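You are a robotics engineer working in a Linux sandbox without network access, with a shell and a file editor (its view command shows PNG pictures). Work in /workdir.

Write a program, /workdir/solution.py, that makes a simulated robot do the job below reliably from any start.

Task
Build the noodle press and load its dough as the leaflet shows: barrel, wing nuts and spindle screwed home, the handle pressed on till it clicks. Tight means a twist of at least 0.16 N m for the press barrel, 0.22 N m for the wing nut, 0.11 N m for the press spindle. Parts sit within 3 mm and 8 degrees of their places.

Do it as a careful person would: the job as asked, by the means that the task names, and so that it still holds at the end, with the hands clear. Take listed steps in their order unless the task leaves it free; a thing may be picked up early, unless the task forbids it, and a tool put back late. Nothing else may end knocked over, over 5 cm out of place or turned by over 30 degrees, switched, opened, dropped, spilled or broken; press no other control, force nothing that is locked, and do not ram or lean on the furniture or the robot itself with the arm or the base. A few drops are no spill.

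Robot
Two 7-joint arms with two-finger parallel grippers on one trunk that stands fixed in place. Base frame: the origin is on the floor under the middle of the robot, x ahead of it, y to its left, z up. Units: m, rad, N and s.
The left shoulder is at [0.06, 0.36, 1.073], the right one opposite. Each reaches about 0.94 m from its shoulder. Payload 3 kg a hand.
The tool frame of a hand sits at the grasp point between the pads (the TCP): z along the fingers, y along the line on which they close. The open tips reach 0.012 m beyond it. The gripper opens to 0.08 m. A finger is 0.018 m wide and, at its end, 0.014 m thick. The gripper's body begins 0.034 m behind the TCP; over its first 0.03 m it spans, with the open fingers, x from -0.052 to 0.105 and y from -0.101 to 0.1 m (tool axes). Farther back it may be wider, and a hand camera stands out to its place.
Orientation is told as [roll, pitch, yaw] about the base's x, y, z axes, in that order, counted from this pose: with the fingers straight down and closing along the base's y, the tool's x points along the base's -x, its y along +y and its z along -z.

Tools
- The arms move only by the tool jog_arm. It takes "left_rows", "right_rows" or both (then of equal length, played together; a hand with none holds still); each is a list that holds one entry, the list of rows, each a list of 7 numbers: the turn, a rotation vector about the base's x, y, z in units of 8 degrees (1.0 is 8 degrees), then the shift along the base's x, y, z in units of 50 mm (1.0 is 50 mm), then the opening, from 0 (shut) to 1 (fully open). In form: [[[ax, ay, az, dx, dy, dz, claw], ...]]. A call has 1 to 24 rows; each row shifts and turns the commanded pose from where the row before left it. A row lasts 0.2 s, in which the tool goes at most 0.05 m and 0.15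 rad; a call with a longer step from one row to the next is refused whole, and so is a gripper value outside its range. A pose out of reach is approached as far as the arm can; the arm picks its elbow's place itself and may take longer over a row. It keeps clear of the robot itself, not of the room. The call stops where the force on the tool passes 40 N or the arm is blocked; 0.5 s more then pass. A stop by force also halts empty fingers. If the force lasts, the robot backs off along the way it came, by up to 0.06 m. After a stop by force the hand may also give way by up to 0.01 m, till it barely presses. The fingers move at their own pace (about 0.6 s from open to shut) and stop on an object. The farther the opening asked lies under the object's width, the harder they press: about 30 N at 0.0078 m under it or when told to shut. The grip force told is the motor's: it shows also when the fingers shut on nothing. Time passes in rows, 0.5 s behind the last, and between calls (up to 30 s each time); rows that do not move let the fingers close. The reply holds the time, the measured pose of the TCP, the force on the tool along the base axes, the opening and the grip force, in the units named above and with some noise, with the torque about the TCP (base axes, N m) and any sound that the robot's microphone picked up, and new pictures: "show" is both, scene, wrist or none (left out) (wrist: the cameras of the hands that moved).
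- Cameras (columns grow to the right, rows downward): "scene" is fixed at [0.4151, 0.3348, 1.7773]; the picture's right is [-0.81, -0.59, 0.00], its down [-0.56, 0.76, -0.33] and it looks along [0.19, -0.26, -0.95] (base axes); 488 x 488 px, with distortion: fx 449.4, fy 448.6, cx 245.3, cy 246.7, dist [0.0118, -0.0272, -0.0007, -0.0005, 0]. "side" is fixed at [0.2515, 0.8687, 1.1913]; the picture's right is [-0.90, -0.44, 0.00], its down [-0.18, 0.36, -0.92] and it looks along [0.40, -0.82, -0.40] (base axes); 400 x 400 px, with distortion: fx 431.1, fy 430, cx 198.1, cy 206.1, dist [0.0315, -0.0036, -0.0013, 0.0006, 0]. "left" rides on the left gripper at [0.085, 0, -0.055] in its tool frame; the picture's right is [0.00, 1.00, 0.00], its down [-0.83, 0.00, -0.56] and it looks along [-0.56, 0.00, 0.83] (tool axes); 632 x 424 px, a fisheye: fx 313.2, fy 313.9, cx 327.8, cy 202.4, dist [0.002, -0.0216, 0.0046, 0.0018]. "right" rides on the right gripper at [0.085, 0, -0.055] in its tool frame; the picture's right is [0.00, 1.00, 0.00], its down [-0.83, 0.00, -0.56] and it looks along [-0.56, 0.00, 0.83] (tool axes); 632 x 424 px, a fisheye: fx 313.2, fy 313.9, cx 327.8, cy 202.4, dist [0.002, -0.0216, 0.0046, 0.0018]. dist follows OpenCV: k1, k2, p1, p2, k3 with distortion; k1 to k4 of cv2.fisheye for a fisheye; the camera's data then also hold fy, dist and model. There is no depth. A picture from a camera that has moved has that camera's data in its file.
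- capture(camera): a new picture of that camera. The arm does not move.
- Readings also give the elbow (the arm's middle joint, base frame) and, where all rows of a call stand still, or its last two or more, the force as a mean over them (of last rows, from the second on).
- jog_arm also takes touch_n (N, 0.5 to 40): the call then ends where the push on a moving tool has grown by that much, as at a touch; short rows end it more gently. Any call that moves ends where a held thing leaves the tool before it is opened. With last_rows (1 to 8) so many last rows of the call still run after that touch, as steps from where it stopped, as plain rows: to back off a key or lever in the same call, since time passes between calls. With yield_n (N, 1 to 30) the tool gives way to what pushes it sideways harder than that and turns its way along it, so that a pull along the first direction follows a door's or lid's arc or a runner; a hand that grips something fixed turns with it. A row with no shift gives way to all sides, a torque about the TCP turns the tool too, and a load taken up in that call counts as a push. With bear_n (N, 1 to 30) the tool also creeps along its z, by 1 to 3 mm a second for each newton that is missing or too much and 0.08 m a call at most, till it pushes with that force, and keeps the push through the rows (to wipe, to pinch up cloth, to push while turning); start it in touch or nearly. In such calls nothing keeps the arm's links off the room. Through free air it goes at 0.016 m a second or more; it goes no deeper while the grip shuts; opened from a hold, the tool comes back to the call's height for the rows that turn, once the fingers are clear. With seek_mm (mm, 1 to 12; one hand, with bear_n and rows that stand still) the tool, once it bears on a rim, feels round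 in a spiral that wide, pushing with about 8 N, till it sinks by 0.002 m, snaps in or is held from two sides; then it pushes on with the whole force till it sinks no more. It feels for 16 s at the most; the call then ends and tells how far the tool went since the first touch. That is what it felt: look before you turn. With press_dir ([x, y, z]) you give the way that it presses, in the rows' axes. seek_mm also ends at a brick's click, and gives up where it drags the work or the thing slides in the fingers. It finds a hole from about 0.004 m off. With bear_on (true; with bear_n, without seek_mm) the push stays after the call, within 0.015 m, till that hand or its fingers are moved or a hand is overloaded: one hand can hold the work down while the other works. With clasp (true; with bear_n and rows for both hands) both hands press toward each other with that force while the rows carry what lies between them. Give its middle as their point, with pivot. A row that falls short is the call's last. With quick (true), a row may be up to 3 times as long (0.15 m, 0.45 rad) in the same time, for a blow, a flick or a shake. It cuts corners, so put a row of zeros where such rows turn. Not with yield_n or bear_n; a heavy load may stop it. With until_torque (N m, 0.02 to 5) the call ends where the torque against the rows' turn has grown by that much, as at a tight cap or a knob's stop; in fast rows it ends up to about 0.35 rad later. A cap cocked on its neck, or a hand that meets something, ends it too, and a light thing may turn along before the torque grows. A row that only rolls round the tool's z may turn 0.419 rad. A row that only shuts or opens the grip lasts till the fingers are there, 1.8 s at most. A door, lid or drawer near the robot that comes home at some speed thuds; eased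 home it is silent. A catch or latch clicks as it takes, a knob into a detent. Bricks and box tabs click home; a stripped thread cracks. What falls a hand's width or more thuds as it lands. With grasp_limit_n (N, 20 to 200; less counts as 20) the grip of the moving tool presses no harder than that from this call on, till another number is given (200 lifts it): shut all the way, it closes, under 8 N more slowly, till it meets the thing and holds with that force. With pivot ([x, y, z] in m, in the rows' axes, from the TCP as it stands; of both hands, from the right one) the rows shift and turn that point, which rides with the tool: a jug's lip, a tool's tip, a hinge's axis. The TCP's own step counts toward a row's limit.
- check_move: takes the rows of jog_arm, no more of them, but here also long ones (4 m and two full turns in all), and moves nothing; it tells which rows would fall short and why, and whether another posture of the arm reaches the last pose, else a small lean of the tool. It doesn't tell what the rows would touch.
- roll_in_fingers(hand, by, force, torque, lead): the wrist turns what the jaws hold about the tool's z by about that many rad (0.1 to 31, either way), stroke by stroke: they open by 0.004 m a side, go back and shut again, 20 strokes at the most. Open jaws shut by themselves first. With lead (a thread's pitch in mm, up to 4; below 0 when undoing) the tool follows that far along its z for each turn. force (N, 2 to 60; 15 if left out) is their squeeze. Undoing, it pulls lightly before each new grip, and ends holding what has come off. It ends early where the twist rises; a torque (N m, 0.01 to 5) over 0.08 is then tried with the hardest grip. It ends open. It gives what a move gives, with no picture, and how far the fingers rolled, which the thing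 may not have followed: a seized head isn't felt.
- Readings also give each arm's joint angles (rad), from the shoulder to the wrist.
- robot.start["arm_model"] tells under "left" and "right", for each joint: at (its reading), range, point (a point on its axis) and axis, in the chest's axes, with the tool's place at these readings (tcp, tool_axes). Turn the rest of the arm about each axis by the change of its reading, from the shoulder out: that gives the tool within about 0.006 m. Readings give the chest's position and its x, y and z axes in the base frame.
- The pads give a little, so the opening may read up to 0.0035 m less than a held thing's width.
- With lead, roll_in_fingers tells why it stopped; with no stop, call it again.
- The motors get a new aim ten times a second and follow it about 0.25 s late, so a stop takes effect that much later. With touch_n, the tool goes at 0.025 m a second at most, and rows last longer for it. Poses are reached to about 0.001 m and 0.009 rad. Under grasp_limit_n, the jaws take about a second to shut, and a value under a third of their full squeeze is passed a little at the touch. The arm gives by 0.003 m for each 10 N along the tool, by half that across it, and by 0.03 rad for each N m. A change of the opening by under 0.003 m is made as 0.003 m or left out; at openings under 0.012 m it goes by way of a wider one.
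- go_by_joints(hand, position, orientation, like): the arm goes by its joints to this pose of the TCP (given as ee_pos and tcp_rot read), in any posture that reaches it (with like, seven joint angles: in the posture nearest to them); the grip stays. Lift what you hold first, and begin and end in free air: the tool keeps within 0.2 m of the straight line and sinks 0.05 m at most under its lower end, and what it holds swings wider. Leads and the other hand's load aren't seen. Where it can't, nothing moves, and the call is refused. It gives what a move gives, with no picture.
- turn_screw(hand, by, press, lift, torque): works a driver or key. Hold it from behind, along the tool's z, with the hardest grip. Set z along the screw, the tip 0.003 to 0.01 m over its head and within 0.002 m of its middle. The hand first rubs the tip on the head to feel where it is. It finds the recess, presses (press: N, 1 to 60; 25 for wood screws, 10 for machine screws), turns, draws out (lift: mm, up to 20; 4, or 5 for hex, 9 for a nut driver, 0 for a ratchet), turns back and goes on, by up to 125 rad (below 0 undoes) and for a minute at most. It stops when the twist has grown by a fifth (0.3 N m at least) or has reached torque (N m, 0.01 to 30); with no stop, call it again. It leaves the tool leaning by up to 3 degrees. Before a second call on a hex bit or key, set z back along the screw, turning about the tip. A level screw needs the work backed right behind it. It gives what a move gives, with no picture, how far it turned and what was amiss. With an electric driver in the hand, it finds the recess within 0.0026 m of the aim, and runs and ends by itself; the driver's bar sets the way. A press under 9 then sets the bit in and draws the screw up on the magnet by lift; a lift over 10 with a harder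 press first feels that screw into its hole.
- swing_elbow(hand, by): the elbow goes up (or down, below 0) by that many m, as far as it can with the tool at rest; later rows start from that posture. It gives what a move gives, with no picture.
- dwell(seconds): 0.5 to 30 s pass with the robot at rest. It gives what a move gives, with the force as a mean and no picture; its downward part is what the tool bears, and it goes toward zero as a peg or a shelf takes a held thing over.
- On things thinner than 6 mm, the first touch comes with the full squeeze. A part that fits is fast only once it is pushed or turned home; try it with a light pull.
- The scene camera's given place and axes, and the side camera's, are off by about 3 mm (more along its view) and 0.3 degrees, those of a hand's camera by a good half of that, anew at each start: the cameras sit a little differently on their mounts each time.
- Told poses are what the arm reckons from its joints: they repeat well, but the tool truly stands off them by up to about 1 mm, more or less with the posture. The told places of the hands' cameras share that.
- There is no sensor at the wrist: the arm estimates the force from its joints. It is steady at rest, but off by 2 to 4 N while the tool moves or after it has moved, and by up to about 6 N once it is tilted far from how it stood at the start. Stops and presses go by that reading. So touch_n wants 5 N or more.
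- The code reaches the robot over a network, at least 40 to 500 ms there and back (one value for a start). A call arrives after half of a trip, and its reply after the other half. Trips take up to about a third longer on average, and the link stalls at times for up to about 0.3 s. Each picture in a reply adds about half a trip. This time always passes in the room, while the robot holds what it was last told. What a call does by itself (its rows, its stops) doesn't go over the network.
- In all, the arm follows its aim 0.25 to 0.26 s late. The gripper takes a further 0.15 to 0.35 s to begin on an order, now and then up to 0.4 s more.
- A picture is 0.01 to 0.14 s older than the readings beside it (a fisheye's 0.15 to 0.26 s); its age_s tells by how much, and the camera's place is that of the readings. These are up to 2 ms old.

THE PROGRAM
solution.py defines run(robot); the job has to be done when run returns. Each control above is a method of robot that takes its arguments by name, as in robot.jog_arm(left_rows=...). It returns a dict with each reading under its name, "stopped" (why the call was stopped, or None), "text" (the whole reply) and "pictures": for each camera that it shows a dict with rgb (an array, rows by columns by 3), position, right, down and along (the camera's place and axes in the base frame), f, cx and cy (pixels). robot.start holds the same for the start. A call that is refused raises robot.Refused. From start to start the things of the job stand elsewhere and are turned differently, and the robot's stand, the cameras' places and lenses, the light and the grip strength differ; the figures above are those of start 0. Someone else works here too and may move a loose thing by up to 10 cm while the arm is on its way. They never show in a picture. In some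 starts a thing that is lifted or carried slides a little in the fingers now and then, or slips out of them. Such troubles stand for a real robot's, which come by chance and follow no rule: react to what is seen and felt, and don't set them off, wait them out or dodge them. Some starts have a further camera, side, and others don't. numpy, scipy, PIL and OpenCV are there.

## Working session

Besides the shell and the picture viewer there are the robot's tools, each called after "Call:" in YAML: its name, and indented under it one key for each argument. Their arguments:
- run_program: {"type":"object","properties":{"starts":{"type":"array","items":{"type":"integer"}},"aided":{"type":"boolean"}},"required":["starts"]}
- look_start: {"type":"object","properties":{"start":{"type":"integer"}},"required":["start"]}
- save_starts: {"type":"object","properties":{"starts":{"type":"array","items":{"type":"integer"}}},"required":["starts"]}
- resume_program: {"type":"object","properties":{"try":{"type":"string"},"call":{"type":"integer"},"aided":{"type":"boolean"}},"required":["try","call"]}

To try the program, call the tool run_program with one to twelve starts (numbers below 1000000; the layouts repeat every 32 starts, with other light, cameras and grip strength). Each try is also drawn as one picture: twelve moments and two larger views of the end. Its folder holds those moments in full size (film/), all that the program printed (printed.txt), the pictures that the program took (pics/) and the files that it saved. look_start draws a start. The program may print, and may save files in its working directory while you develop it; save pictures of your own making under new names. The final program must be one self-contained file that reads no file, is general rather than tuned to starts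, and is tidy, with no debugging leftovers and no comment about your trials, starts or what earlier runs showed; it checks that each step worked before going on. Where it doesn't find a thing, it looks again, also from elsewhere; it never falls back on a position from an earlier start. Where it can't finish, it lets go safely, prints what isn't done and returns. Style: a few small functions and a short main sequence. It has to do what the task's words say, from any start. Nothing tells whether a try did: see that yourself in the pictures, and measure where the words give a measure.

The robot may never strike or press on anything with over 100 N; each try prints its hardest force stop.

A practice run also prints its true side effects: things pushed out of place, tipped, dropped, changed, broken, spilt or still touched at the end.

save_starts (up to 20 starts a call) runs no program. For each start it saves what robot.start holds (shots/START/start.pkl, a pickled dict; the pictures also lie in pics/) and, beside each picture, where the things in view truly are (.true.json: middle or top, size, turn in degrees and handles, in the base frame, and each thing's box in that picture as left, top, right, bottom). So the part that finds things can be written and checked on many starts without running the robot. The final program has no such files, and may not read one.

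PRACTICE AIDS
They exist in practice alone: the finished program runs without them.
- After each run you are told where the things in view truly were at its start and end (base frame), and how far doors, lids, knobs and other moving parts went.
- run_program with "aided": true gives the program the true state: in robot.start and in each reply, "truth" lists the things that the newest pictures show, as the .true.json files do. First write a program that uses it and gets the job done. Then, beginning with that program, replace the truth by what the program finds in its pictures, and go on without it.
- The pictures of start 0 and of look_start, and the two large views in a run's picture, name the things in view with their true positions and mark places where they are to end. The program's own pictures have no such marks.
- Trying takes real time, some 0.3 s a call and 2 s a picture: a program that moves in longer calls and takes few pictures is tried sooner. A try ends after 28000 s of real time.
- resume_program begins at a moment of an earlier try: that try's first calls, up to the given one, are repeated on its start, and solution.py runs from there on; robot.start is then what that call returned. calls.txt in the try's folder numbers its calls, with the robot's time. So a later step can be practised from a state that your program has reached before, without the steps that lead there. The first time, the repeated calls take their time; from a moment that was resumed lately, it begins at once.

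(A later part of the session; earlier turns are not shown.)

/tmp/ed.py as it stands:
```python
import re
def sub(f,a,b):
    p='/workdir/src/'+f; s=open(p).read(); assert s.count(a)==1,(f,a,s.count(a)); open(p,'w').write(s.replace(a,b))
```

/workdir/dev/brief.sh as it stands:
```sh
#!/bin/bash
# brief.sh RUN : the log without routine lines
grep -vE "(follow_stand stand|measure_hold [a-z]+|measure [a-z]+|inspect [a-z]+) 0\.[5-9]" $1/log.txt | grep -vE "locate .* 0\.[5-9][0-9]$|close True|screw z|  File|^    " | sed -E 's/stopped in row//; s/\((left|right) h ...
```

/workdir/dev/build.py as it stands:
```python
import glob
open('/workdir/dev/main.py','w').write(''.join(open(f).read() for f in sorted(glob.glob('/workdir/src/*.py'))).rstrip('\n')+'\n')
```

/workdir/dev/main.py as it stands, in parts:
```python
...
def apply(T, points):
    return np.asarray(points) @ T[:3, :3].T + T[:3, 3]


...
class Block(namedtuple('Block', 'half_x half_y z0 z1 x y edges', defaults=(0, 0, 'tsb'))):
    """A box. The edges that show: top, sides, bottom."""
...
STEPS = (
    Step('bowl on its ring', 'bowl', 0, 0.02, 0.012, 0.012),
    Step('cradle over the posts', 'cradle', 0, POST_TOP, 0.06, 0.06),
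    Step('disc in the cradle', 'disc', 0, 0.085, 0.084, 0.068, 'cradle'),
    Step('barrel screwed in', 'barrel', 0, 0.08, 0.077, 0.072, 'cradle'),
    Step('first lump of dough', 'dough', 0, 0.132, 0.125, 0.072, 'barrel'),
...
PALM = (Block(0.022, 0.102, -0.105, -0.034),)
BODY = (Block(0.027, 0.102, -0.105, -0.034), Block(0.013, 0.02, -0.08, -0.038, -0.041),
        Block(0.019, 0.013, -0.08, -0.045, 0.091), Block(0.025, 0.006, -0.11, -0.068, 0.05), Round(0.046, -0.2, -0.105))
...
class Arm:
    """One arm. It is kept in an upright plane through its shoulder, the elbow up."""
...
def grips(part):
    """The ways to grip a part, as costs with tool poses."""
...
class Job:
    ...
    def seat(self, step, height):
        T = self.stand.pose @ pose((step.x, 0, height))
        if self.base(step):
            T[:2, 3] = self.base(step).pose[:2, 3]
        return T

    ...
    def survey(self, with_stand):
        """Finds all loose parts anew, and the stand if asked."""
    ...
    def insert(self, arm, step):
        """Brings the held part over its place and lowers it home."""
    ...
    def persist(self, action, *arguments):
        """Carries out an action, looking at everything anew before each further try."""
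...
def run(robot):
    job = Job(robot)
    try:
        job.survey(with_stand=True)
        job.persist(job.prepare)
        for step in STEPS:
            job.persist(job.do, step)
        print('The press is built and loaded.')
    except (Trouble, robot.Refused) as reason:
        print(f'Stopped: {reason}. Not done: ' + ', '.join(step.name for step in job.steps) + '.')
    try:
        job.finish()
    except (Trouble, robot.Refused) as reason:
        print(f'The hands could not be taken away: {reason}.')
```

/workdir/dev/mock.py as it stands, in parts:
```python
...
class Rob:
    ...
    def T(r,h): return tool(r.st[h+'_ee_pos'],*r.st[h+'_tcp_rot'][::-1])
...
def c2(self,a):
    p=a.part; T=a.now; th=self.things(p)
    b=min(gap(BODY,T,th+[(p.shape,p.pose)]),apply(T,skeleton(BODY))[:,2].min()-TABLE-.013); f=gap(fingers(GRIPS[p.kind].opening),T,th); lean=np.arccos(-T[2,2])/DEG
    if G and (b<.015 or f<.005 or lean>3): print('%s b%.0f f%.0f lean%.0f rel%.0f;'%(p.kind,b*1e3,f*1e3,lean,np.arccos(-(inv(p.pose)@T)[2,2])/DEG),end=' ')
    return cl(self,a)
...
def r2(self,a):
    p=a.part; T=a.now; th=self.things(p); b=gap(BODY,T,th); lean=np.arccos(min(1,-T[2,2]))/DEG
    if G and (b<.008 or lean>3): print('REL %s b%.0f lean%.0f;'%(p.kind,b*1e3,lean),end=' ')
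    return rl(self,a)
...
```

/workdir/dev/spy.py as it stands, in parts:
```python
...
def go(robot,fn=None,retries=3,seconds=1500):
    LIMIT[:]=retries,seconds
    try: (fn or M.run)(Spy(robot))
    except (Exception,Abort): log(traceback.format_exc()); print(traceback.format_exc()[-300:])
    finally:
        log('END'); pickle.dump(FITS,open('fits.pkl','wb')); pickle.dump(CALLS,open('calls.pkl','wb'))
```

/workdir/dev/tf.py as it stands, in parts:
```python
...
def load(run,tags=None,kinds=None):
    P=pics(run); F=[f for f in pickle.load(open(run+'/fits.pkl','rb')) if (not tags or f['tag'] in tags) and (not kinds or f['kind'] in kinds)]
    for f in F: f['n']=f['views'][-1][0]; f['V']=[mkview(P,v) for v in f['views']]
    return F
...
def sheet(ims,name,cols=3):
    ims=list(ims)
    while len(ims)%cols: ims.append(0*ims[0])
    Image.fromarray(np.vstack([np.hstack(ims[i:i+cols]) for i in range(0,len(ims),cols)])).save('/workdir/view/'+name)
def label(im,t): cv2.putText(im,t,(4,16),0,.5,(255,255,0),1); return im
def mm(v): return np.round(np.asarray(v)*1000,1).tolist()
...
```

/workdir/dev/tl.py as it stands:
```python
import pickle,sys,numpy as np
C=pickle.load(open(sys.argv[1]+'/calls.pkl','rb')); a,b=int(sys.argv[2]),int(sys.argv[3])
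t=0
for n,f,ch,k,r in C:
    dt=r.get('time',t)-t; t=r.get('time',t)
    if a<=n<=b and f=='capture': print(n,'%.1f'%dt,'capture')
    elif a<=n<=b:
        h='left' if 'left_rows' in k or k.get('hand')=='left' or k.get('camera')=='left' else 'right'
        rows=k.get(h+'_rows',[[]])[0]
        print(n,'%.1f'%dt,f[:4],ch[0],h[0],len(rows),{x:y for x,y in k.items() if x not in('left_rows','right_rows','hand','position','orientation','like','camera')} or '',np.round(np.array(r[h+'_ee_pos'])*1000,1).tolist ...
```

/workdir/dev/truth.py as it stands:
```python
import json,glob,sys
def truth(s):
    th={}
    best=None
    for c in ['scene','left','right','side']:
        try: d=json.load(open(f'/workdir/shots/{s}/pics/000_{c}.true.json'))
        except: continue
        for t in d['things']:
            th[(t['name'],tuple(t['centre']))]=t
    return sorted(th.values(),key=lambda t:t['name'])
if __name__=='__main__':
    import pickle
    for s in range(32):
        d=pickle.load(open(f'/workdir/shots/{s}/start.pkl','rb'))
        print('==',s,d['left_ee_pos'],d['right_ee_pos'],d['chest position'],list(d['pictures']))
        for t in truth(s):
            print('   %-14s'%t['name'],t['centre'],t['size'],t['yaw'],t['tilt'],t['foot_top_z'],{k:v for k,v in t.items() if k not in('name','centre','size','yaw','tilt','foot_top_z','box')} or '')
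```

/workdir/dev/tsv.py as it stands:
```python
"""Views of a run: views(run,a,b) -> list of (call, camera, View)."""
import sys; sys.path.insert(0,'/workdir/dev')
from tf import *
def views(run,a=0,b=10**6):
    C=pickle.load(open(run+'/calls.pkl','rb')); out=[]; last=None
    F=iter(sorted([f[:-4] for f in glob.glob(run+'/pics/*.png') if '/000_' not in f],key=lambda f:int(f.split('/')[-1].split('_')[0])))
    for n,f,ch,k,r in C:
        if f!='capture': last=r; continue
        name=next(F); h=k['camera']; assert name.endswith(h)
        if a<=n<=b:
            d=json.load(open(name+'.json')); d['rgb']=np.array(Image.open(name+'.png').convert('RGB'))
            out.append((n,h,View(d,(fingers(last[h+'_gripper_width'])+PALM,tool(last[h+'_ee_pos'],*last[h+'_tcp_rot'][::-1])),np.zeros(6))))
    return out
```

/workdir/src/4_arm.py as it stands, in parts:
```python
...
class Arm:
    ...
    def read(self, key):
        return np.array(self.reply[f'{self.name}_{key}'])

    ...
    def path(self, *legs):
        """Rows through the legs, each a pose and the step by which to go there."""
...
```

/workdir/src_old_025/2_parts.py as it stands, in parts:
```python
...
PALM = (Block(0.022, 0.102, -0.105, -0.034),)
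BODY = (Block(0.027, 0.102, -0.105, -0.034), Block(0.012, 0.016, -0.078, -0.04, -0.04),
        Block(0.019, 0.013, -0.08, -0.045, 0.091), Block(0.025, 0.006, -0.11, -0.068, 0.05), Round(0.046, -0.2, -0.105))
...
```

```bash
cd /workdir; python3 - <<'E'
import sys; sys.path.insert(0,'/tmp')
from ed import sub
sub('2_parts.py',"Block(0.013, 0.02, -0.08, -0.038, -0.041)","Block(0.012, 0.016, -0.078, -0.04, -0.04)")
s=open('/workdir/dev/mock.py').read()
s=s.replace("np.arccos(-T[2,2])","np.arccos(min(1,-T[2,2]))").replace("np.arccos(-(inv(p.pose)@T)[2,2])","np.arccos(min(1,-(inv(p.pose)@T)[2,2]))").replace("if G and (b<.008 or lean>3)","if G and (b<.008 and p.kind not in('barrel','spacer') or lean>3)")
open('/workdir/dev/mock.py','w').write(s)
E
python3 dev/build.py; export OMP_NUM_THREADS=1 OPENBLAS_NUM_THREADS=1; seq 0 31 | G=1 xargs -P2 -I{} sh -c 'echo $(python3 dev/mock.py {} 2>&1 | tr "\n" " " | sed "s/The press is built and loaded./OK/")'
```

```text
OK 1 346 calls 774 s [-0. -0.]
OK 0 366 calls 823 s [-0.07 -0.03]
OK 3 369 calls 829 s [-0.01 -0.04]
bridge b23 f1000 lean31 rel60; REL bridge b1000 lean30; Looking again: the bridge needs another grip. OK 2 398 calls 888 s [-0.05 -0.01]
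OK 5 346 calls 774 s [0. 0.]
dough b13 f13 lean20 rel20; REL dough b11 lean20; bridge b30 f1000 lean20 rel20; REL bridge b29 lean20; nut b11 f11 lean10 rel10; OK 4 371 calls 836 s [-0.12 -0.07]
OK 6 345 calls 771 s [0. 0.]
OK 7 346 calls 774 s [0. 0.]
OK 8 367 calls 824 s [-0.04 -0.02]
bridge b17 f1000 lean20 rel20; REL bridge b22 lean20; OK 9 368 calls 832 s [-0.12 -0.02]
OK 10 367 calls 822 s [-0.01 -0.01]
OK 11 367 calls 829 s [-0.12 0. ]
OK 12 346 calls 774 s [-0. 0.]
OK 13 346 calls 774 s [-0. 0.]
OK 14 366 calls 820 s [-0.03 -0.01]
cradle b36 f4 lean0 rel0; OK 15 345 calls 771 s [0. 0.]
OK 16 367 calls 823 s [-0.02 -0.02]
OK 17 367 calls 828 s [-0.11 -0.02]
bridge b38 f1000 lean10 rel10; REL bridge b32 lean10; OK 18 368 calls 827 s [-0.05 0. ]
bridge b32 f115 lean20 rel0; OK 19 368 calls 826 s [-0.02 -0.02]
OK 20 367 calls 823 s [-0.03 -0.01]
OK 22 345 calls 771 s [-0. 0.]
bridge b14 f42 lean12 rel20; REL bridge b27 lean20; OK 21 349 calls 782 s [0. 0.]
OK 23 346 calls 774 s [0. 0.]
bridge b38 f1000 lean10 rel10; REL bridge b29 lean10; OK 24 368 calls 831 s [-0.11 -0.02]
nut b11 f38 lean0 rel0; OK 25 366 calls 824 s [-0.08 -0.05]
bridge b24 f1000 lean29 rel0; OK 26 368 calls 825 s [-0.01 -0. ]
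OK 27 346 calls 774 s [ 0. -0.]
OK 28 347 calls 777 s [0. 0.]
bridge b23 f1000 lean25 rel0; OK 29 347 calls 777 s [ 0. -0.]
bridge b22 f1000 lean30 rel30; REL bridge b18 lean30; OK 30 368 calls 826 s [-0.02 -0.01]
OK 31 346 calls 774 s [0. 0.]
```

```bash
cd /workdir
cat > solution.py <<'E'
import sys; sys.path.insert(0,'/workdir/dev')
import spy, main as M
from main import *
M.Job.screw=lambda *a:None
ins=M.Job.inspect
def inspect(self,arm,part,step):
    if step.kind=='barrel': part.pose,part.mounted=self.seat(step,step.stop),True
    else: ins(self,arm,part,step)
M.Job.inspect=inspect
def fn(robot):
    job=M.Job(robot)
    job.survey(True); job.persist(job.prepare)
    for step in STEPS:
        if step.kind in ('bowl','cradle','disc','barrel','spacer','bridge'): job.persist(job.do,step)
def run(robot): spy.go(robot,fn,retries=3,seconds=700)
E
```

```text
(no output)
```

Call:
run_program:
  starts: [34,149,126,105]

```text
start 34: the program ran to its end; ended at 590 s after 233 calls; force stops 0; side effects: none; picture: runs/033_start34/film.png
truly, at the start (base frame, m): press stand middle [0.778, -0.028, 0.832], turned -82.0 degrees; noodle bowl middle [0.781, 0.308, 0.762], turned -84.0 degrees; barrel cradle middle [0.645, 0.281, 0.762], turned 146.0 degrees; noodle disc middle [0.695, 0.135, 0.755], turned -84.0 degrees; press piston middle [0.65, -0.385, 0.758], turned -90.0 degrees; press bridge middle [0.925, 0.333, 0.755], turned 101.0 degrees; dough lump middle [0.65, -0.217, 0.756], turned -90.0 degrees; spacer tube middle [0.845, -0.21, 0.789], turned -90.0 degrees; dough lump middle [0.65, -0.292, 0.756], turned -90.0 degrees; spacer tube middle [0.845, -0.265, 0.789], turned -90.0 degrees; press barrel middle [0.788, 0.173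, 0.774], turned -84.0 degrees; wing nut middle [0.74, -0.215, 0.754], turned -90.0 degrees; wing nut middle [0.74, -0.38, 0.754], turned -90.0 degrees; press spindle middle [0.765, -0.305, 0.782], turned -90.0 degrees; press handle middle [0.845, -0.355, 0.753], turned -90.0 degrees; red tray middle [0.745, -0.3, 0.755], turned -90.0 degrees
truly, at the end (base frame, m): press stand middle [0.729, -0.033, 0.832], turned -80.0 degrees; noodle bowl middle [0.728, -0.032, 0.77], turned -130.0 degrees; barrel cradle middle [0.729, -0.033, 0.809], turned 100.0 degrees; noodle disc middle [0.73, -0.033, 0.81], turned -9.0 degrees; press piston middle [0.65, -0.385, 0.758], turned -90.0 degrees; press bridge middle [0.729, -0.032, 0.907], turned 100.0 degrees; dough lump middle [0.65, -0.217, 0.756], turned -90.0 degrees; spacer tube middle [0.719, 0.026, 0.853], turned -63.0 degrees; dough lump middle [0.65, -0.292, 0.756], turned -90.0 degrees; spacer tube middle [0.739, -0.092, 0.853], turned -61.0 degrees; press barrel middle [0.729, -0.033, 0.847], turned -101.0 degrees; wing nut middle [0.74, -0.215, 0.754], turned -90.0 degrees; wing nut middle [0.74, -0.38, 0.754], turned -90.0 degrees; press spindle middle [0.765, -0.305, 0.782], turned -90.0 degrees; press handle middle [0.845, -0.355, 0.753], turned -90.0 degrees; red tray middle [0.745, -0.3, 0.755], turned -90.0 degrees
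Looking again: the disc slipped.
Looking again: the bridge needs another grip.

start 149: the program ran to its end; ended at 403 s after 185 calls; force stops 0; side effects: none; picture: runs/033_start149/film.png
truly, at the start (base frame, m): press stand middle [0.526, 0.055, 0.832], turned -80.0 degrees; noodle bowl middle [0.544, 0.407, 0.762], turned -102.0 degrees; barrel cradle middle [0.412, 0.389, 0.762], turned -124.0 degrees; noodle disc middle [0.41, 0.268, 0.755], turned -102.0 degrees; press piston middle [0.4, -0.285, 0.758], turned -90.0 degrees; press bridge middle [0.459, 0.196, 0.755], turned -12.0 degrees; dough lump middle [0.4, -0.117, 0.756], turned -90.0 degrees; spacer tube middle [0.595, -0.11, 0.789], turned -90.0 degrees; dough lump middle [0.4, -0.192, 0.756], turned -90.0 degrees; spacer tube middle [0.595, -0.165, 0.789], turned -90.0 degrees; press barrel middle [0.511, 0.276, 0.774], turned -102.0 degrees; wing nut middle [0.49, -0.115, 0.754], turned -90.0 degrees; wing nut middle [0.49, -0.28, 0.754], turned -90.0 degrees; press spindle middle [0.515, -0.205, 0.782], turned -90.0 degrees; press handle middle [0.595, -0.255, 0.753], turned -90.0 degrees; blue tray middle [0.511, 0.337, 0.746], turned -102.0 degrees
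truly, at the end (base frame, m): press stand middle [0.526, 0.056, 0.832], turned -81.0 degrees; noodle bowl middle [0.526, 0.057, 0.77], turned 158.0 degrees; barrel cradle middle [0.526, 0.057, 0.809], turned -81.0 degrees; noodle disc middle [0.525, 0.057, 0.81], turned 164.0 degrees; press piston middle [0.4, -0.285, 0.758], turned -90.0 degrees; press bridge middle [0.526, 0.057, 0.907], turned 100.0 degrees; dough lump middle [0.4, -0.117, 0.756], turned -90.0 degrees; spacer tube middle [0.536, -0.003, 0.853], turned -96.0 degrees; dough lump middle [0.4, -0.192, 0.756], turned -90.0 degrees; spacer tube middle [0.515, 0.115, 0.853], turned -52.0 degrees; press barrel middle [0.526, 0.057, 0.847], turned -124.0 degrees; wing nut middle [0.49, -0.115, 0.754], turned -90.0 degrees; wing nut middle [0.49, -0.28, 0.754], turned -90.0 degrees; press spindle middle [0.515, -0.205, 0.782], turned -90.0 degrees; press handle middle [0.595, -0.255, 0.753], turned -90.0 degrees; leaflet middle [0.816, 0.042, 0.873], turned -85.0 degrees
Looking again: the disc slipped.

start 126: the program ran to its end; ended at 374 s after 173 calls; force stops 0; side effects: none; picture: runs/033_start126/film.png
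truly, at the start (base frame, m): press stand middle [0.725, -0.011, 0.832], turned -95.0 degrees; noodle bowl middle [0.738, 0.321, 0.762], turned -89.0 degrees; barrel cradle middle [0.635, 0.283, 0.762], turned -89.0 degrees; noodle disc middle [0.639, 0.155, 0.755], turned -89.0 degrees; press piston middle [0.594, -0.373, 0.758], turned -97.0 degrees; press bridge middle [0.917, 0.325, 0.749], turned -120.0 degrees; dough lump middle [0.614, -0.206, 0.756], turned -97.0 degrees; spacer tube middle [0.809, -0.223, 0.789], turned -97.0 degrees; dough lump middle [0.605, -0.28, 0.756], turned -97.0 degrees; spacer tube middle [0.802, -0.277, 0.789], turned -97.0 degrees; press barrel middle [0.735, 0.186, 0.774], turned -89.0 degrees; wing nut middle [0.704, -0.215, 0.754], turned -97.0 degrees; wing nut middle [0.684, -0.379, 0.754], turned -97.0 degrees; press spindle middle [0.718, -0.307, 0.782], turned -97.0 degrees; press handle middle [0.791, -0.367, 0.753], turned -97.0 degrees; blue tray middle [0.721, 0.245, 0.746], turned -89.0 degrees
truly, at the end (base frame, m): press stand middle [0.706, -0.009, 0.832], turned -96.0 degrees; noodle bowl middle [0.707, -0.008, 0.77], turned -145.0 degrees; barrel cradle middle [0.706, -0.008, 0.809], turned -96.0 degrees; noodle disc middle [0.706, -0.008, 0.81], turned -124.0 degrees; press piston middle [0.594, -0.373, 0.758], turned -97.0 degrees; press bridge middle [0.707, -0.008, 0.907], turned -96.0 degrees; dough lump middle [0.614, -0.206, 0.756], turned -97.0 degrees; spacer tube middle [0.712, 0.051, 0.853], turned -70.0 degrees; dough lump middle [0.605, -0.28, 0.756], turned -97.0 degrees; spacer tube middle [0.7, -0.068, 0.853], turned -72.0 degrees; press barrel middle [0.706, -0.008, 0.847], turned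 -121.0 degrees; wing nut middle [0.704, -0.215, 0.754], turned -97.0 degrees; wing nut middle [0.684, -0.379, 0.754], turned -97.0 degrees; press spindle middle [0.718, -0.307, 0.782], turned -97.0 degrees; press handle middle [0.791, -0.367, 0.753], turned -97.0 degrees; blue tray middle [0.722, 0.245, 0.746], turned -89.0 degrees

start 105: the program ran to its end; ended at 374 s after 177 calls; force stops 0; side effects: none; picture: runs/033_start105/film.png
truly, at the start (base frame, m): press stand middle [0.76, 0.075, 0.832], turned -115.0 degrees; noodle bowl middle [0.722, 0.419, 0.762], turned -92.0 degrees; barrel cradle middle [0.597, 0.408, 0.762], turned -81.0 degrees; noodle disc middle [0.612, 0.26, 0.755], turned -92.0 degrees; press piston middle [0.6, -0.285, 0.758], turned -90.0 degrees; press bridge middle [0.893, 0.419, 0.749], turned 69.0 degrees; dough lump middle [0.6, -0.117, 0.756], turned -90.0 degrees; spacer tube middle [0.795, -0.11, 0.789], turned -90.0 degrees; dough lump middle [0.6, -0.192, 0.756], turned -90.0 degrees; spacer tube middle [0.795, -0.165, 0.789], turned -90.0 degrees; press barrel middle [0.71, 0.284, 0.774], turned -92.0 degrees; wing nut middle [0.69, -0.115, 0.754], turned -90.0 degrees; wing nut middle [0.69, -0.28, 0.754], turned -90.0 degrees; press spindle middle [0.715, -0.205, 0.782], turned -90.0 degrees; press handle middle [0.795, -0.255, 0.753], turned -90.0 degrees; red tray middle [0.695, -0.2, 0.755], turned -90.0 degrees
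truly, at the end (base frame, m): press stand middle [0.63, 0.066, 0.832], turned -115.0 degrees; noodle bowl middle [0.629, 0.066, 0.77], turned -163.0 degrees; barrel cradle middle [0.63, 0.066, 0.809], turned -115.0 degrees; noodle disc middle [0.63, 0.065, 0.81], turned -152.0 degrees; press piston middle [0.6, -0.285, 0.758], turned -90.0 degrees; press bridge middle [0.63, 0.066, 0.907], turned 65.0 degrees; dough lump middle [0.6, -0.117, 0.756], turned -90.0 degrees; spacer tube middle [0.655, 0.12, 0.853], turned -64.0 degrees; dough lump middle [0.6, -0.192, 0.756], turned -90.0 degrees; spacer tube middle [0.604, 0.011, 0.853], turned -68.0 degrees; press barrel middle [0.63, 0.066, 0.847], turned -151.0 degrees; wing nut middle [0.69, -0.115, 0.754], turned -90.0 degrees; wing nut middle [0.69, -0.28, 0.754], turned -90.0 degrees; press spindle middle [0.715, -0.205, 0.782], turned -90.0 degrees; press handle middle [0.795, -0.255, 0.753], turned -90.0 degrees; red tray middle [0.695, -0.2, 0.755], turned -90.0 degrees
```

```bash
cd /workdir; for s in 34 149; do echo == $s; bash dev/brief.sh runs/033_start$s 150 | grep -v " do "; done; for s in 126 105; do echo == $s; bash dev/brief.sh runs/033_start$s 150 | grep -v " do " | tail -8; done
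```

```text
== 34
#17 27s survey nut[740,-216,744] doug[650,-292,744] doug[650,-218,744] stan[778,-28,740] spin[765,-305,744] disc[695,132,753] spac[845,-265,744] nut[7
#17 27s carry_stand [727.9,-38.4,740.0][0.0,0.0,98.5]
#23 70s carry_stand stand 0.41 d [-2.1,-0.1,0.0][0.0,0.0,0.2]
#46 122s calibrate right mount [-0.2,0.8,-0.4,1.6,1.8,0.8] stand [727.7,-36.1,740.0][0.0,0.0,98.4]
#55 141s calibrate left mount [0.2,0.2,-0.1,-0.0,4.0,2.5] stand [727.4,-37.5,740.0][0.0,0.0,98.2]
#67 169s follow_stand stand 0.36 d [0.1,-0.3,0.0][0.0,0.0,0.0]
#69 175s lower True [-0.8,0.1,12.1][0.2,-0.1,-144.7] F [0.5,-0.6,2.6]
#81 205s measure_hold cradle 0.47 d [0.1,-0.2,-0.2][-0.0,0.0,-0.2]
#81 205s measure_hold cradle 0.49 d [-0.1,-0.0,-0.2][-0.0,0.3,-0.1]
#83 210s measure_hold cradle 0.46 d [-0.2,-0.7,0.1][0.0,0.0,0.0]
#83 210s measure_hold cradle 0.47 d [-0.0,-0.0,-0.1][-0.0,0.1,-0.0]
#89 228s lower True [-0.6,-0.4,61.0][-0.6,0.0,0.0] F [-0.8,0.2,2.8]
#99 252s rise left [694.7,133.5,872.8] F [-0.5,-1.5,-0.4] Tz 0.04 w 0.0 g 26.6  9 : the held thing left the tool 
#118 283s survey stan[727,-37,740] nut[740,-215,744] doug[650,-292,744] doug[650,-217,744] disc[695,135,753] spin[765,-305,744] nut[740,-380,744] spac
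#130 330s measure cradle 0.45 d [0.2,0.3,0.0][0.0,0.0,0.0]
#132 334s lower True [-0.5,-0.1,82.3][0.3,0.1,-24.9] F [0.2,-0.4,1.1]
#143 356s measure_hold barrel 0.44 d [-0.6,-0.8,0.3][0.0,0.0,-0.0]
#143 356s measure_hold barrel 0.46 d [0.2,-0.2,-1.2][0.0,0.4,-0.0]
#143 356s measure cradle 0.49 d [-0.6,-0.4,0.0][0.0,0.0,-0.0]
#145 360s measure_hold barrel 0.48 d [0.6,0.3,-1.0][-0.0,0.0,0.0]
#145 360s measure_hold barrel 0.48 d [-0.1,-0.0,-0.0][0.0,0.1,0.0]
#145 360s measure cradle 0.47 d [0.4,0.2,0.0][0.0,0.0,0.0]
#150 370s lower True [-0.3,-0.8,77.8][0.2,-0.2,-116.6] F [-1.6,-0.4,3.1]
#166 412s lower True [-58.8,-1.3,67.5][-0.0,-0.3,-79.7] F [0.7,3.1,1.8]
#170 418s locate spacer [845.0,-210.0,744.0][0.0,0.0,0.0] 0.44
#172 422s locate spacer [845.0,-210.2,744.0][0.0,0.0,0.0] 0.46
#183 449s lower right [717.7,22.3,926.7] F [1.1,1.8,-1.4] Tz 0.06 w 0.0162 g 34.3  6 : TOUCH 
#184 466s lower right [718.4,25.2,898.3] F [-1.1,2.4,0.8] Tz 0.09 w 0.0162 g 34.2 row 4 : it sank and bears again,or is held from two sides 
#185 467s lower True [63.8,-2.3,67.0][0.2,-0.6,-69.3] F [-2.1,2.8,1.8]
#196 499s put_down bridge
#218 543s survey stan[728,-34,740] brid[774,454,740] nut[740,-215,744] doug[650,-292,744] doug[650,-217,744] spin[766,-305,744] hand[845,-355,744] nut
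#231 587s lower True [0.1,-0.0,158.4][-0.1,-0.1,179.9] F [-0.3,0.9,3.3]
#233 589s END
== 149
#16 17s survey spac[596,-113,744] doug[401,-194,744] nut[491,-118,744] stan[528,53,740] hand[595,-257,744] nut[490,-282,744] spac[596,-167,744] disc[4
#24 57s calibrate right mount [2.0,0.3,-0.5,2.3,1.5,-0.2] stand [526.2,54.5,740.0][0.0,0.0,99.7]
#33 70s calibrate left mount [-0.4,-1.3,1.4,-0.4,5.2,3.1] stand [524.1,55.6,740.0][0.0,0.0,99.5]
#45 92s follow_stand stand 0.43 d [-0.3,-0.0,0.0][0.0,0.0,-0.2]
#47 98s lower left [483.8,48.2,780.2] F [-2.5,-0.5,3.7] Tz 0.1 w 0.0022 g 28.1  8 : TOUCH 
#47 98s lower True [0.1,-0.1,11.0][-0.1,-0.0,160.0] F [-2.5,-0.5,3.7]
#54 113s locate cradle [410.2,388.1,752.7][-0.2,0.1,55.7] 0.47
#59 135s measure_hold cradle 0.47 d [0.2,-0.7,-0.7][0.0,0.0,-0.1]
#66 148s lower left [524.7,55.9,934.2] F [1.0,-1.4,-0.3] Tz -0.01 w 0.0658 g 27.9  11 : TOUCH 
#67 160s lower left [524.9,55.7,854.5] F [0.5,-4.5,-0.2] Tz 0.19 w 0.0658 g 28.0 None 
#68 163s lower left [524.6,55.5,834.6] F [1.1,-1.0,0.3] Tz 0.16 w 0.0658 g 27.9  12 : TOUCH 
#69 181s lower left [525.5,56.8,820.8] F [-12.3,-1.8,10.1] Tz 0.0 w 0.0658 g 27.7 None 
#70 183s lower left [525.3,56.8,820.8] F [0.9,-0.6,3.3] Tz 0.01 w 0.0658 g 28.3  2 : TOUCH 
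#70 183s lower True [0.9,-0.5,60.2][0.3,-0.3,-0.5] F [0.9,-0.6,3.3]
#80 201s rise left [407.6,268.4,853.4] F [0.1,0.7,0.4] Tz -0.04 w 0.0403 g 0.4  8 : the held thing left the tool 
#98 222s survey stan[524,57,740] nut[489,-116,744] doug[399,-192,744] spac[595,-110,744] pist[399,-285,744] spac[595,-165,744] nut[488,-280,744] disc[
#110 260s measure cradle 0.42 d [-0.3,-0.0,0.0][0.0,0.0,0.0]
#112 263s lower True [-0.3,-0.9,81.4][0.1,0.1,170.2] F [-1.1,-1.3,1.6]
#118 270s locate barrel [509.5,275.8,744.0][0.0,0.0,0.0] 0.40
#125 284s measure_hold barrel 0.48 d [0.6,-0.5,-0.5][0.0,0.0,-0.0]
#127 288s lower left [525.3,57.1,873.9] F [1.6,-1.4,-0.3] Tz 0.07 w 0.0563 g 28.3  5 : TOUCH 
#127 288s lower True [0.2,-1.1,77.4][0.1,-0.0,-121.8] F [1.6,-1.4,-0.3]
#144 322s lower True [-59.4,-0.6,67.2][-0.0,-0.1,-105.0] F [2.7,2.2,-1.0]
#161 353s lower True [60.4,-0.5,66.9][0.1,-0.2,-70.1] F [-0.3,0.8,-0.5]
#174 383s measure_hold bridge 0.47 d [-0.3,1.5,1.3][-0.0,0.0,0.0]
#181 392s lower left [523.7,57.2,947.4] F [2.0,-0.2,0.0] Tz -0.02 w 0.0248 g 27.8  6 : TOUCH 
#182 399s lower left [525.3,57.0,925.0] F [1.9,-2.1,3.1] Tz 0.31 w 0.0245 g 27.7  row 4 : it sank and bears again,or is held from two sides 
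#183 400s lower left [525.3,57.0,925.0] F [2.4,-1.1,2.9] Tz 0.29 w 0.0245 g 28.1  1 : TOUCH 
#183 400s lower True [-0.1,-2.1,158.0][-0.1,0.1,178.8] F [2.4,-1.1,2.9]
#185 402s inspect bridge 0.24 d [-0.9,-2.0,-0.2][0.0,0.0,-0.0]
#185 402s END
== 126
#104 232s lower True [1.1,0.5,81.2][-0.3,-0.0,-120.1] F [-0.7,2.6,0.2]
#120 261s lower left [706.7,-8.7,873.6] F [0.7,1.7,-3.5] Tz 0.12 w 0.0565 g 31.1  5 : TOUCH 
#120 261s lower True [0.7,-0.1,77.4][-0.0,-0.1,-117.3] F [0.7,1.7,-3.5]
#136 296s lower True [-59.8,-0.5,68.4][-0.0,-0.1,-69.8] F [-0.5,1.1,4.0]
#153 330s lower True [59.7,-0.3,67.6][-0.1,0.1,-60.4] F [-0.4,-0.7,3.8]
#171 372s lower left [708.0,-7.8,924.7] F [-0.5,0.6,-0.2] Tz 0.14 w 0.0249 g 30.4  17 : TOUCH 
#171 372s lower True [-0.3,0.3,158.1][-0.1,-0.2,-0.2] F [-0.5,0.6,-0.2]
#173 374s END
== 105
#123 267s lower True [0.2,-0.1,78.1][0.0,-0.4,-122.2] F [-1.7,-0.7,0.2]
#139 301s lower True [-59.3,0.0,67.7][0.1,-0.1,-49.9] F [0.7,-0.3,3.3]
#143 306s locate spacer [798.0,-107.3,744.0][0.0,0.0,0.0] 0.46
#145 309s locate spacer [795.2,-109.9,744.0][0.0,0.0,0.0] 0.48
#155 332s lower True [61.2,-0.0,67.9][-0.0,-0.2,-45.3] F [1.7,1.5,1.4]
#175 371s lower left [630.0,66.2,925.0] F [0.1,-1.5,3.0] Tz 0.14 w 0.0246 g 37.4  17 : TOUCH 
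#175 371s lower True [0.7,-0.4,158.9][0.3,-0.3,0.0] F [0.1,-1.5,3.0]
#177 373s END
```

```bash
cd /workdir; for r in runs/026_start{0,1,5,2} runs/029_start{34,53,58,36} runs/033_start{34,149,126,105}; do echo "== $r"; awk '/do disc/{f=1} /do barrel/{f=0} f' $r/log.txt | grep -E "locate|pick|close|rise|measure_hold" | sed -E 's/^#[0-9]+ [0-9]+s r[0-9]+ +//; s/stopped in row//; s/\((left|right) hand\)//; s/\[0.0,0.0,0.0\]//' | awk '/^measure_hold/{n++; if(n%2==0) next} {printf "%s | ", substr($0,1,75)} END{print ""}'; done
```

```text
== runs/026_start0
locate disc [614.8,241.1,743.0] 0.65 | locate disc [612.1,243.7,753.0] 0.62 | close True w 0.0513 g 29.7 open 0.000 z 765.8 | measure_hold disc 0.83 d [0.8,-1.4,-0.7][-0.0,0.0,-0.0] | measure_hold disc 0.85 d [0.0,0.5,-0.6][-0.0,0.0,-0.0] | 
== runs/026_start1
locate disc [508.1,245.5,753.0] 0.90 | locate disc [508.9,244.9,753.0] 0.53 | pick left [509.1, 244.4, 765.3] F [0.1, 0.5, 1.7] Tz 0.15 w 0.066 g 0.5  11 | close True w 0.0509 g 32.5 open 0.000 z 765.4 | measure_hold disc 0.86 d [1.1,0.1,-1.9][-0.0,0.0,0.0] | measure_hold disc 0.87 d [0.5,-0.1,0.3] | 
== runs/026_start5
locate disc [405.4,245.4,743.0] 0.58 | locate disc [403.3,246.5,753.0] 0.63 | close True w 0.0510 g 29.8 open 0.000 z 764.8 | measure_hold disc 0.84 d [1.2,0.6,-1.0][-0.0,0.0,0.0] | measure_hold disc 0.90 d [0.2,-0.1,0.0][0.0,0.0,-0.0] | 
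== runs/026_start2
locate disc [695.0,136.0,753.0] 0.76 | locate disc [695.1,135.9,753.0] 0.68 | close True w 0.0510 g 36.3 open 0.000 z 764.0 | rise left [695.5, 136.1, 841.6] F [0.0, -1.3, 0.0] Tz 0.06 w 0.0351 g 0.0   | locate disc [694.5,137.0,753.0] 0.90 | locate disc [693.7,137.1,753.0] 0.68 | close True w 0.0512 g 37.2 open 0.000 z 764.4 | measure_hold disc 0.83 d [0.5,0.4,-0.7][-0.0,0.0,-0.0] | measure_hold disc 0.82 d [0.5,-0.4,-0.3][-0.0,0.0,0.0] | 
== runs/029_start34
locate disc [694.4,133.5,753.0] 0.92 | locate disc [694.6,133.6,753.0] 0.70 | close True w 0.0513 g 33.8 open 0.000 z 765.4 | measure_hold disc 0.82 d [0.9,-0.0,-1.3][-0.0,0.0,-0.0] | measure_hold disc 0.85 d [-0.1,-0.5,-0.1] | rise left [729.7, -37.3, 831.3] F [-0.2, 0.0, 1.2] Tz 0.01 w 0.0663 g 0.1 e | 
== runs/029_start53
locate disc [410.1,270.0,753.0] 0.84 | locate disc [410.7,269.4,753.0] 0.60 | close True w 0.0508 g 42.9 open 0.000 z 764.7 | measure_hold disc 0.88 d [-0.6,-0.4,0.7][-0.0,0.0,0.0] | measure_hold disc 0.94 d [0.3,0.0,-0.1] | 
== runs/029_start58
locate disc [526.3,259.5,753.0] 0.87 | locate disc [527.3,258.9,753.0] 0.57 | pick left [527.7, 258.4, 765.2] F [-0.6, 0.0, 1.5] Tz 0.04 w 0.0655 g 0.0   | close True w 0.0510 g 37.7 open 0.000 z 765.7 | measure_hold disc 0.85 d [0.4,-0.6,-1.4][0.0,0.0,-0.0] | measure_hold disc 0.90 d [0.0,-0.2,-0.1] | 
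== runs/029_start36
locate disc [663.5,160.1,753.0] 0.77 | locate disc [663.7,159.7,753.0] 0.76 | pick left [663.8, 159.8, 765.1] F [-1.6, 1.8, 1.9] Tz 0.09 w 0.0657 g 0.1   | close True w 0.0509 g 33.2 open 0.000 z 765.2 | measure_hold disc 0.90 d [0.9,-0.0,-0.1][-0.0,0.0,-0.0] | measure_hold disc 0.90 d [0.3,-0.1,-0.4][-0.0,0.0,0.0] | 
== runs/033_start34
locate disc [694.7,133.4,753.0] 0.94 | locate disc [694.3,133.3,753.0] 0.68 | close True w 0.0511 g 34.0 open 0.000 z 763.0 | rise left [694.7, 133.5, 872.8] F [-0.5, -1.5, -0.4] Tz 0.04 w 0.0 g 26.6   | locate disc [695.2,134.1,753.0] 0.92 | locate disc [694.6,134.3,753.0] 0.62 | close True w 0.0513 g 34.4 open 0.000 z 764.4 | measure_hold disc 0.82 d [0.9,-0.4,-0.9][0.0,0.0,-0.0] | measure_hold disc 0.83 d [0.2,0.0,-0.8][-0.0,0.0,-0.0] | 
== runs/033_start149
locate disc [408.4,270.5,753.0] 0.91 | locate disc [408.3,268.8,753.0] 0.55 | close True w 0.0512 g 27.7 open 0.000 z 764.5 | rise left [407.6, 268.4, 853.4] F [0.1, 0.7, 0.4] Tz -0.04 w 0.0403 g 0.4   | locate disc [409.8,267.4,753.0] 0.86 | locate disc [409.4,266.9,753.0] 0.66 | close True w 0.0512 g 27.8 open 0.000 z 764.5 | measure_hold disc 0.86 d [-2.1,-0.4,2.5][-0.0,0.0,-0.0] | measure_hold disc 0.86 d [0.2,-0.4,0.0][-0.0,0.0,-0.0] | 
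== runs/033_start126
locate disc [639.1,154.7,753.0] 0.84 | locate disc [639.7,154.7,753.0] 0.71 | close True w 0.0510 g 30.6 open 0.000 z 765.2 | measure_hold disc 0.83 d [-0.4,0.1,-0.8] | measure_hold disc 0.83 d [0.2,0.4,-0.1] | 
== runs/033_start105
locate disc [614.4,259.3,743.0] 0.56 | locate disc [613.8,259.5,753.0] 0.52 | pick left [613.9, 259.5, 765.4] F [-2.0, 0.9, 2.4] Tz 0.11 w 0.0656 g 0.0   | close True w 0.0510 g 36.7 open 0.000 z 765.5 | measure_hold disc 0.85 d [1.5,-0.3,-1.1][0.0,0.0,-0.0] | measure_hold disc 0.87 d [0.1,-0.2,-0.3][-0.0,0.0,-0.0] | 
```

```bash
cd /workdir; python3 dev/tl.py runs/033_start149 73 82 | cut -c1-170;  python3 dev/tl.py runs/033_start34 92 100 | cut -c1-170; python3 - <<'E'
import sys; sys.path.insert(0,'/workdir/dev')
from tsv import *
ims=[]
for run,a,b in (('runs/033_start149',75,78),('runs/033_start149',102,110),('runs/033_start34',94,97),('runs/033_start34',122,130)):
    for n,h,v in views(run,a,b)[-3:]:
        if len(ims)<6: ims.append(label(v.picture['rgb'].copy(),'%s %d'%(run[-3:],n)))
sheet(ims,'b.png',2)
E
```

```text
73 2.1 go_b travel l 0  [407.5, 268.9, 999.1] [0.0, -0.2, -26.2] w0.0798 g0.1 Fz 1.5 Tz 0.08 
74 0.0 capture
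75 2.9 go_b travel l 0  [408.5, 271.2, 998.8] [0.2, -0.1, 45.3] w0.0798 g0.1 Fz 1.8 Tz 0.09 
76 2.8 jog_ descend l 11  [408.7, 270.3, 803.8] [-0.3, 0.1, 44.7] w0.0658 g0.1 Fz 1.2 Tz 0.1 
77 0.0 capture
78 3.5 jog_ pick l 11 {'touch_n': 6} [408.6, 268.2, 764.5] [0.2, 0.1, 45.2] w0.0658 g0.0 Fz 3.8 Tz 0.34 
79 1.9 jog_ grip l 2  [408.6, 268.2, 764.5] [0.2, 0.1, 45.2] w0.0512 g27.7 Fz 3.7 Tz 0.34 
80 1.9 jog_ rise l 14  [407.6, 268.4, 853.4] [0.2, -0.1, 45.2] w0.0403 g0.4 Fz 0.4 Tz -0.04 STOP
81 2.4 jog_ rise l 9  [407.4, 268.7, 998.9] [0.2, -0.1, 45.2] w0.0000 g15.1 Fz 1.9 Tz 0.05 
82 1.4 jog_ grip l 1  [407.4, 268.8, 998.7] [0.2, -0.1, 45.2] w0.0800 g0.1 Fz 1.9 Tz 0.04 
92 3.1 go_b travel l 0  [694.2, 132.7, 999.3] [0.1, -0.1, -31.5] w0.0796 g0.0 Fz -0.1 Tz 0.05 
93 0.0 capture
94 4.3 go_b travel l 0  [695.6, 133.4, 999.1] [0.0, 0.0, -120.1] w0.0796 g0.0 Fz 0.5 Tz 0.05 
95 3.2 jog_ descend l 11  [693.9, 133.1, 804.5] [0.0, 0.0, -120.1] w0.0656 g0.0 Fz 1.3 Tz 0.1 
96 0.0 capture
97 4.2 jog_ pick l 11 {'touch_n': 6} [694.2, 133.4, 762.7] [0.0, 0.0, -120.0] w0.0656 g0.1 Fz 1.7 Tz 0.13 
98 2.3 jog_ grip l 2  [694.3, 133.4, 763.0] [0.0, 0.0, -120.1] w0.0511 g34.0 Fz 1.7 Tz 0.13 
99 2.7 jog_ rise l 14  [694.7, 133.5, 872.8] [-0.1, 0.2, -120.0] w0.0000 g26.6 Fz -0.4 Tz 0.04 STOP
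100 2.6 jog_ rise l 8  [694.8, 133.0, 998.7] [-0.2, 0.2, -120.0] w0.0000 g26.5 Fz 0.1 Tz 0.13 
```

View /workdir/view/b.png

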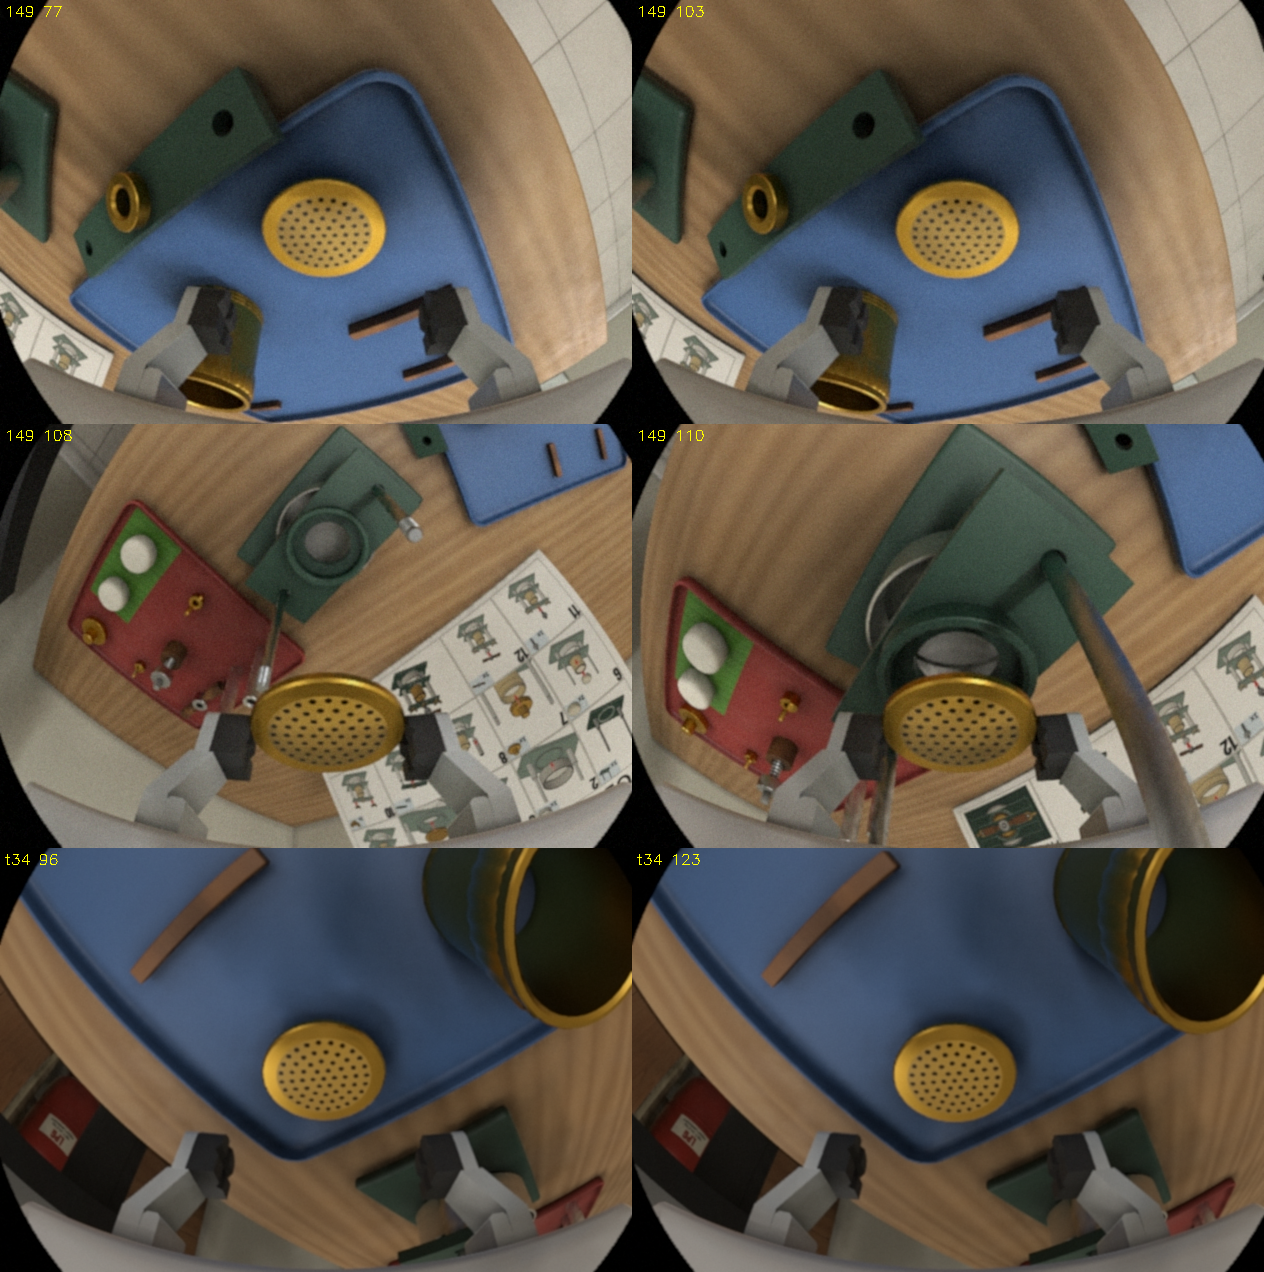

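```bash
cd /workdir; cat > dev/slides.py <<'E'
import sys,pickle; sys.path.insert(0,'/workdir/dev')
from tf import *
for run in sys.argv[1:]:
    F=[f for f in pickle.load(open(run+'/fits.pkl','rb')) if f['tag']=='measure_hold']; seen=set(); out=[]
    for f in F:
        n=f['views'][0][0]
        if n in seen: continue
        seen.add(n); A=f['about']; d=(inv(A)@f['T']@inv(f['T0'])@A)[:3,3]; p=apply(inv(A),f['T'][:3,3])-apply(inv(A),f['T0'][:3,3])
        if norm(p)>.002 or f['score']<.35: out.append('%s#%d%s%.2f'%(f['kind'][:4],n,mm(p),f['score']))
    print(run[5:],' '.join(out).replace(', ',','))
E
python3 dev/slides.py runs/026_start{0,1,5,2} runs/029_start{34,53,58,36} runs/033_start{34,149,126,105}
```

```text
026_start0 pist#178[-1.8,0.1,2.3]0.64 spac#193[-1.9,0.8,1.0]0.80 spin#376[-1.6,0.2,1.3]0.45
026_start1 disc#93[1.1,0.1,-1.9]0.86 nut#294[1.1,-0.2,-1.8]0.54 hand#429[2.2,-0.1,-1.3]0.57
026_start5 pist#158[-2.5,-0.3,2.6]0.64 spac#173[-1.2,-0.8,2.1]0.64
026_start2 pist#225[-1.8,-0.0,6.5]0.59
029_start34 bowl#74[-1.9,-1.6,1.3]0.51
029_start53 pist#207[-1.9,0.7,1.0]0.61
029_start58 barr#123[-1.1,-1.0,-1.5]0.64 pist#192[-1.8,0.1,1.1]0.67 brid#253[0.7,-0.5,-1.9]0.48 hand#395[2.6,0.1,-1.8]0.60
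029_start36 pist#218[-2.3,-0.3,1.4]0.65 hand#415[1.9,0.3,-1.3]0.65
033_start34 
033_start149 bowl#43[0.7,-2.1,0.1]0.62 disc#108[-2.1,-0.4,2.5]0.86 brid#174[-0.3,1.6,1.3]0.47
033_start126 
033_start105 bowl#66[-2.1,0.6,1.1]0.62
```

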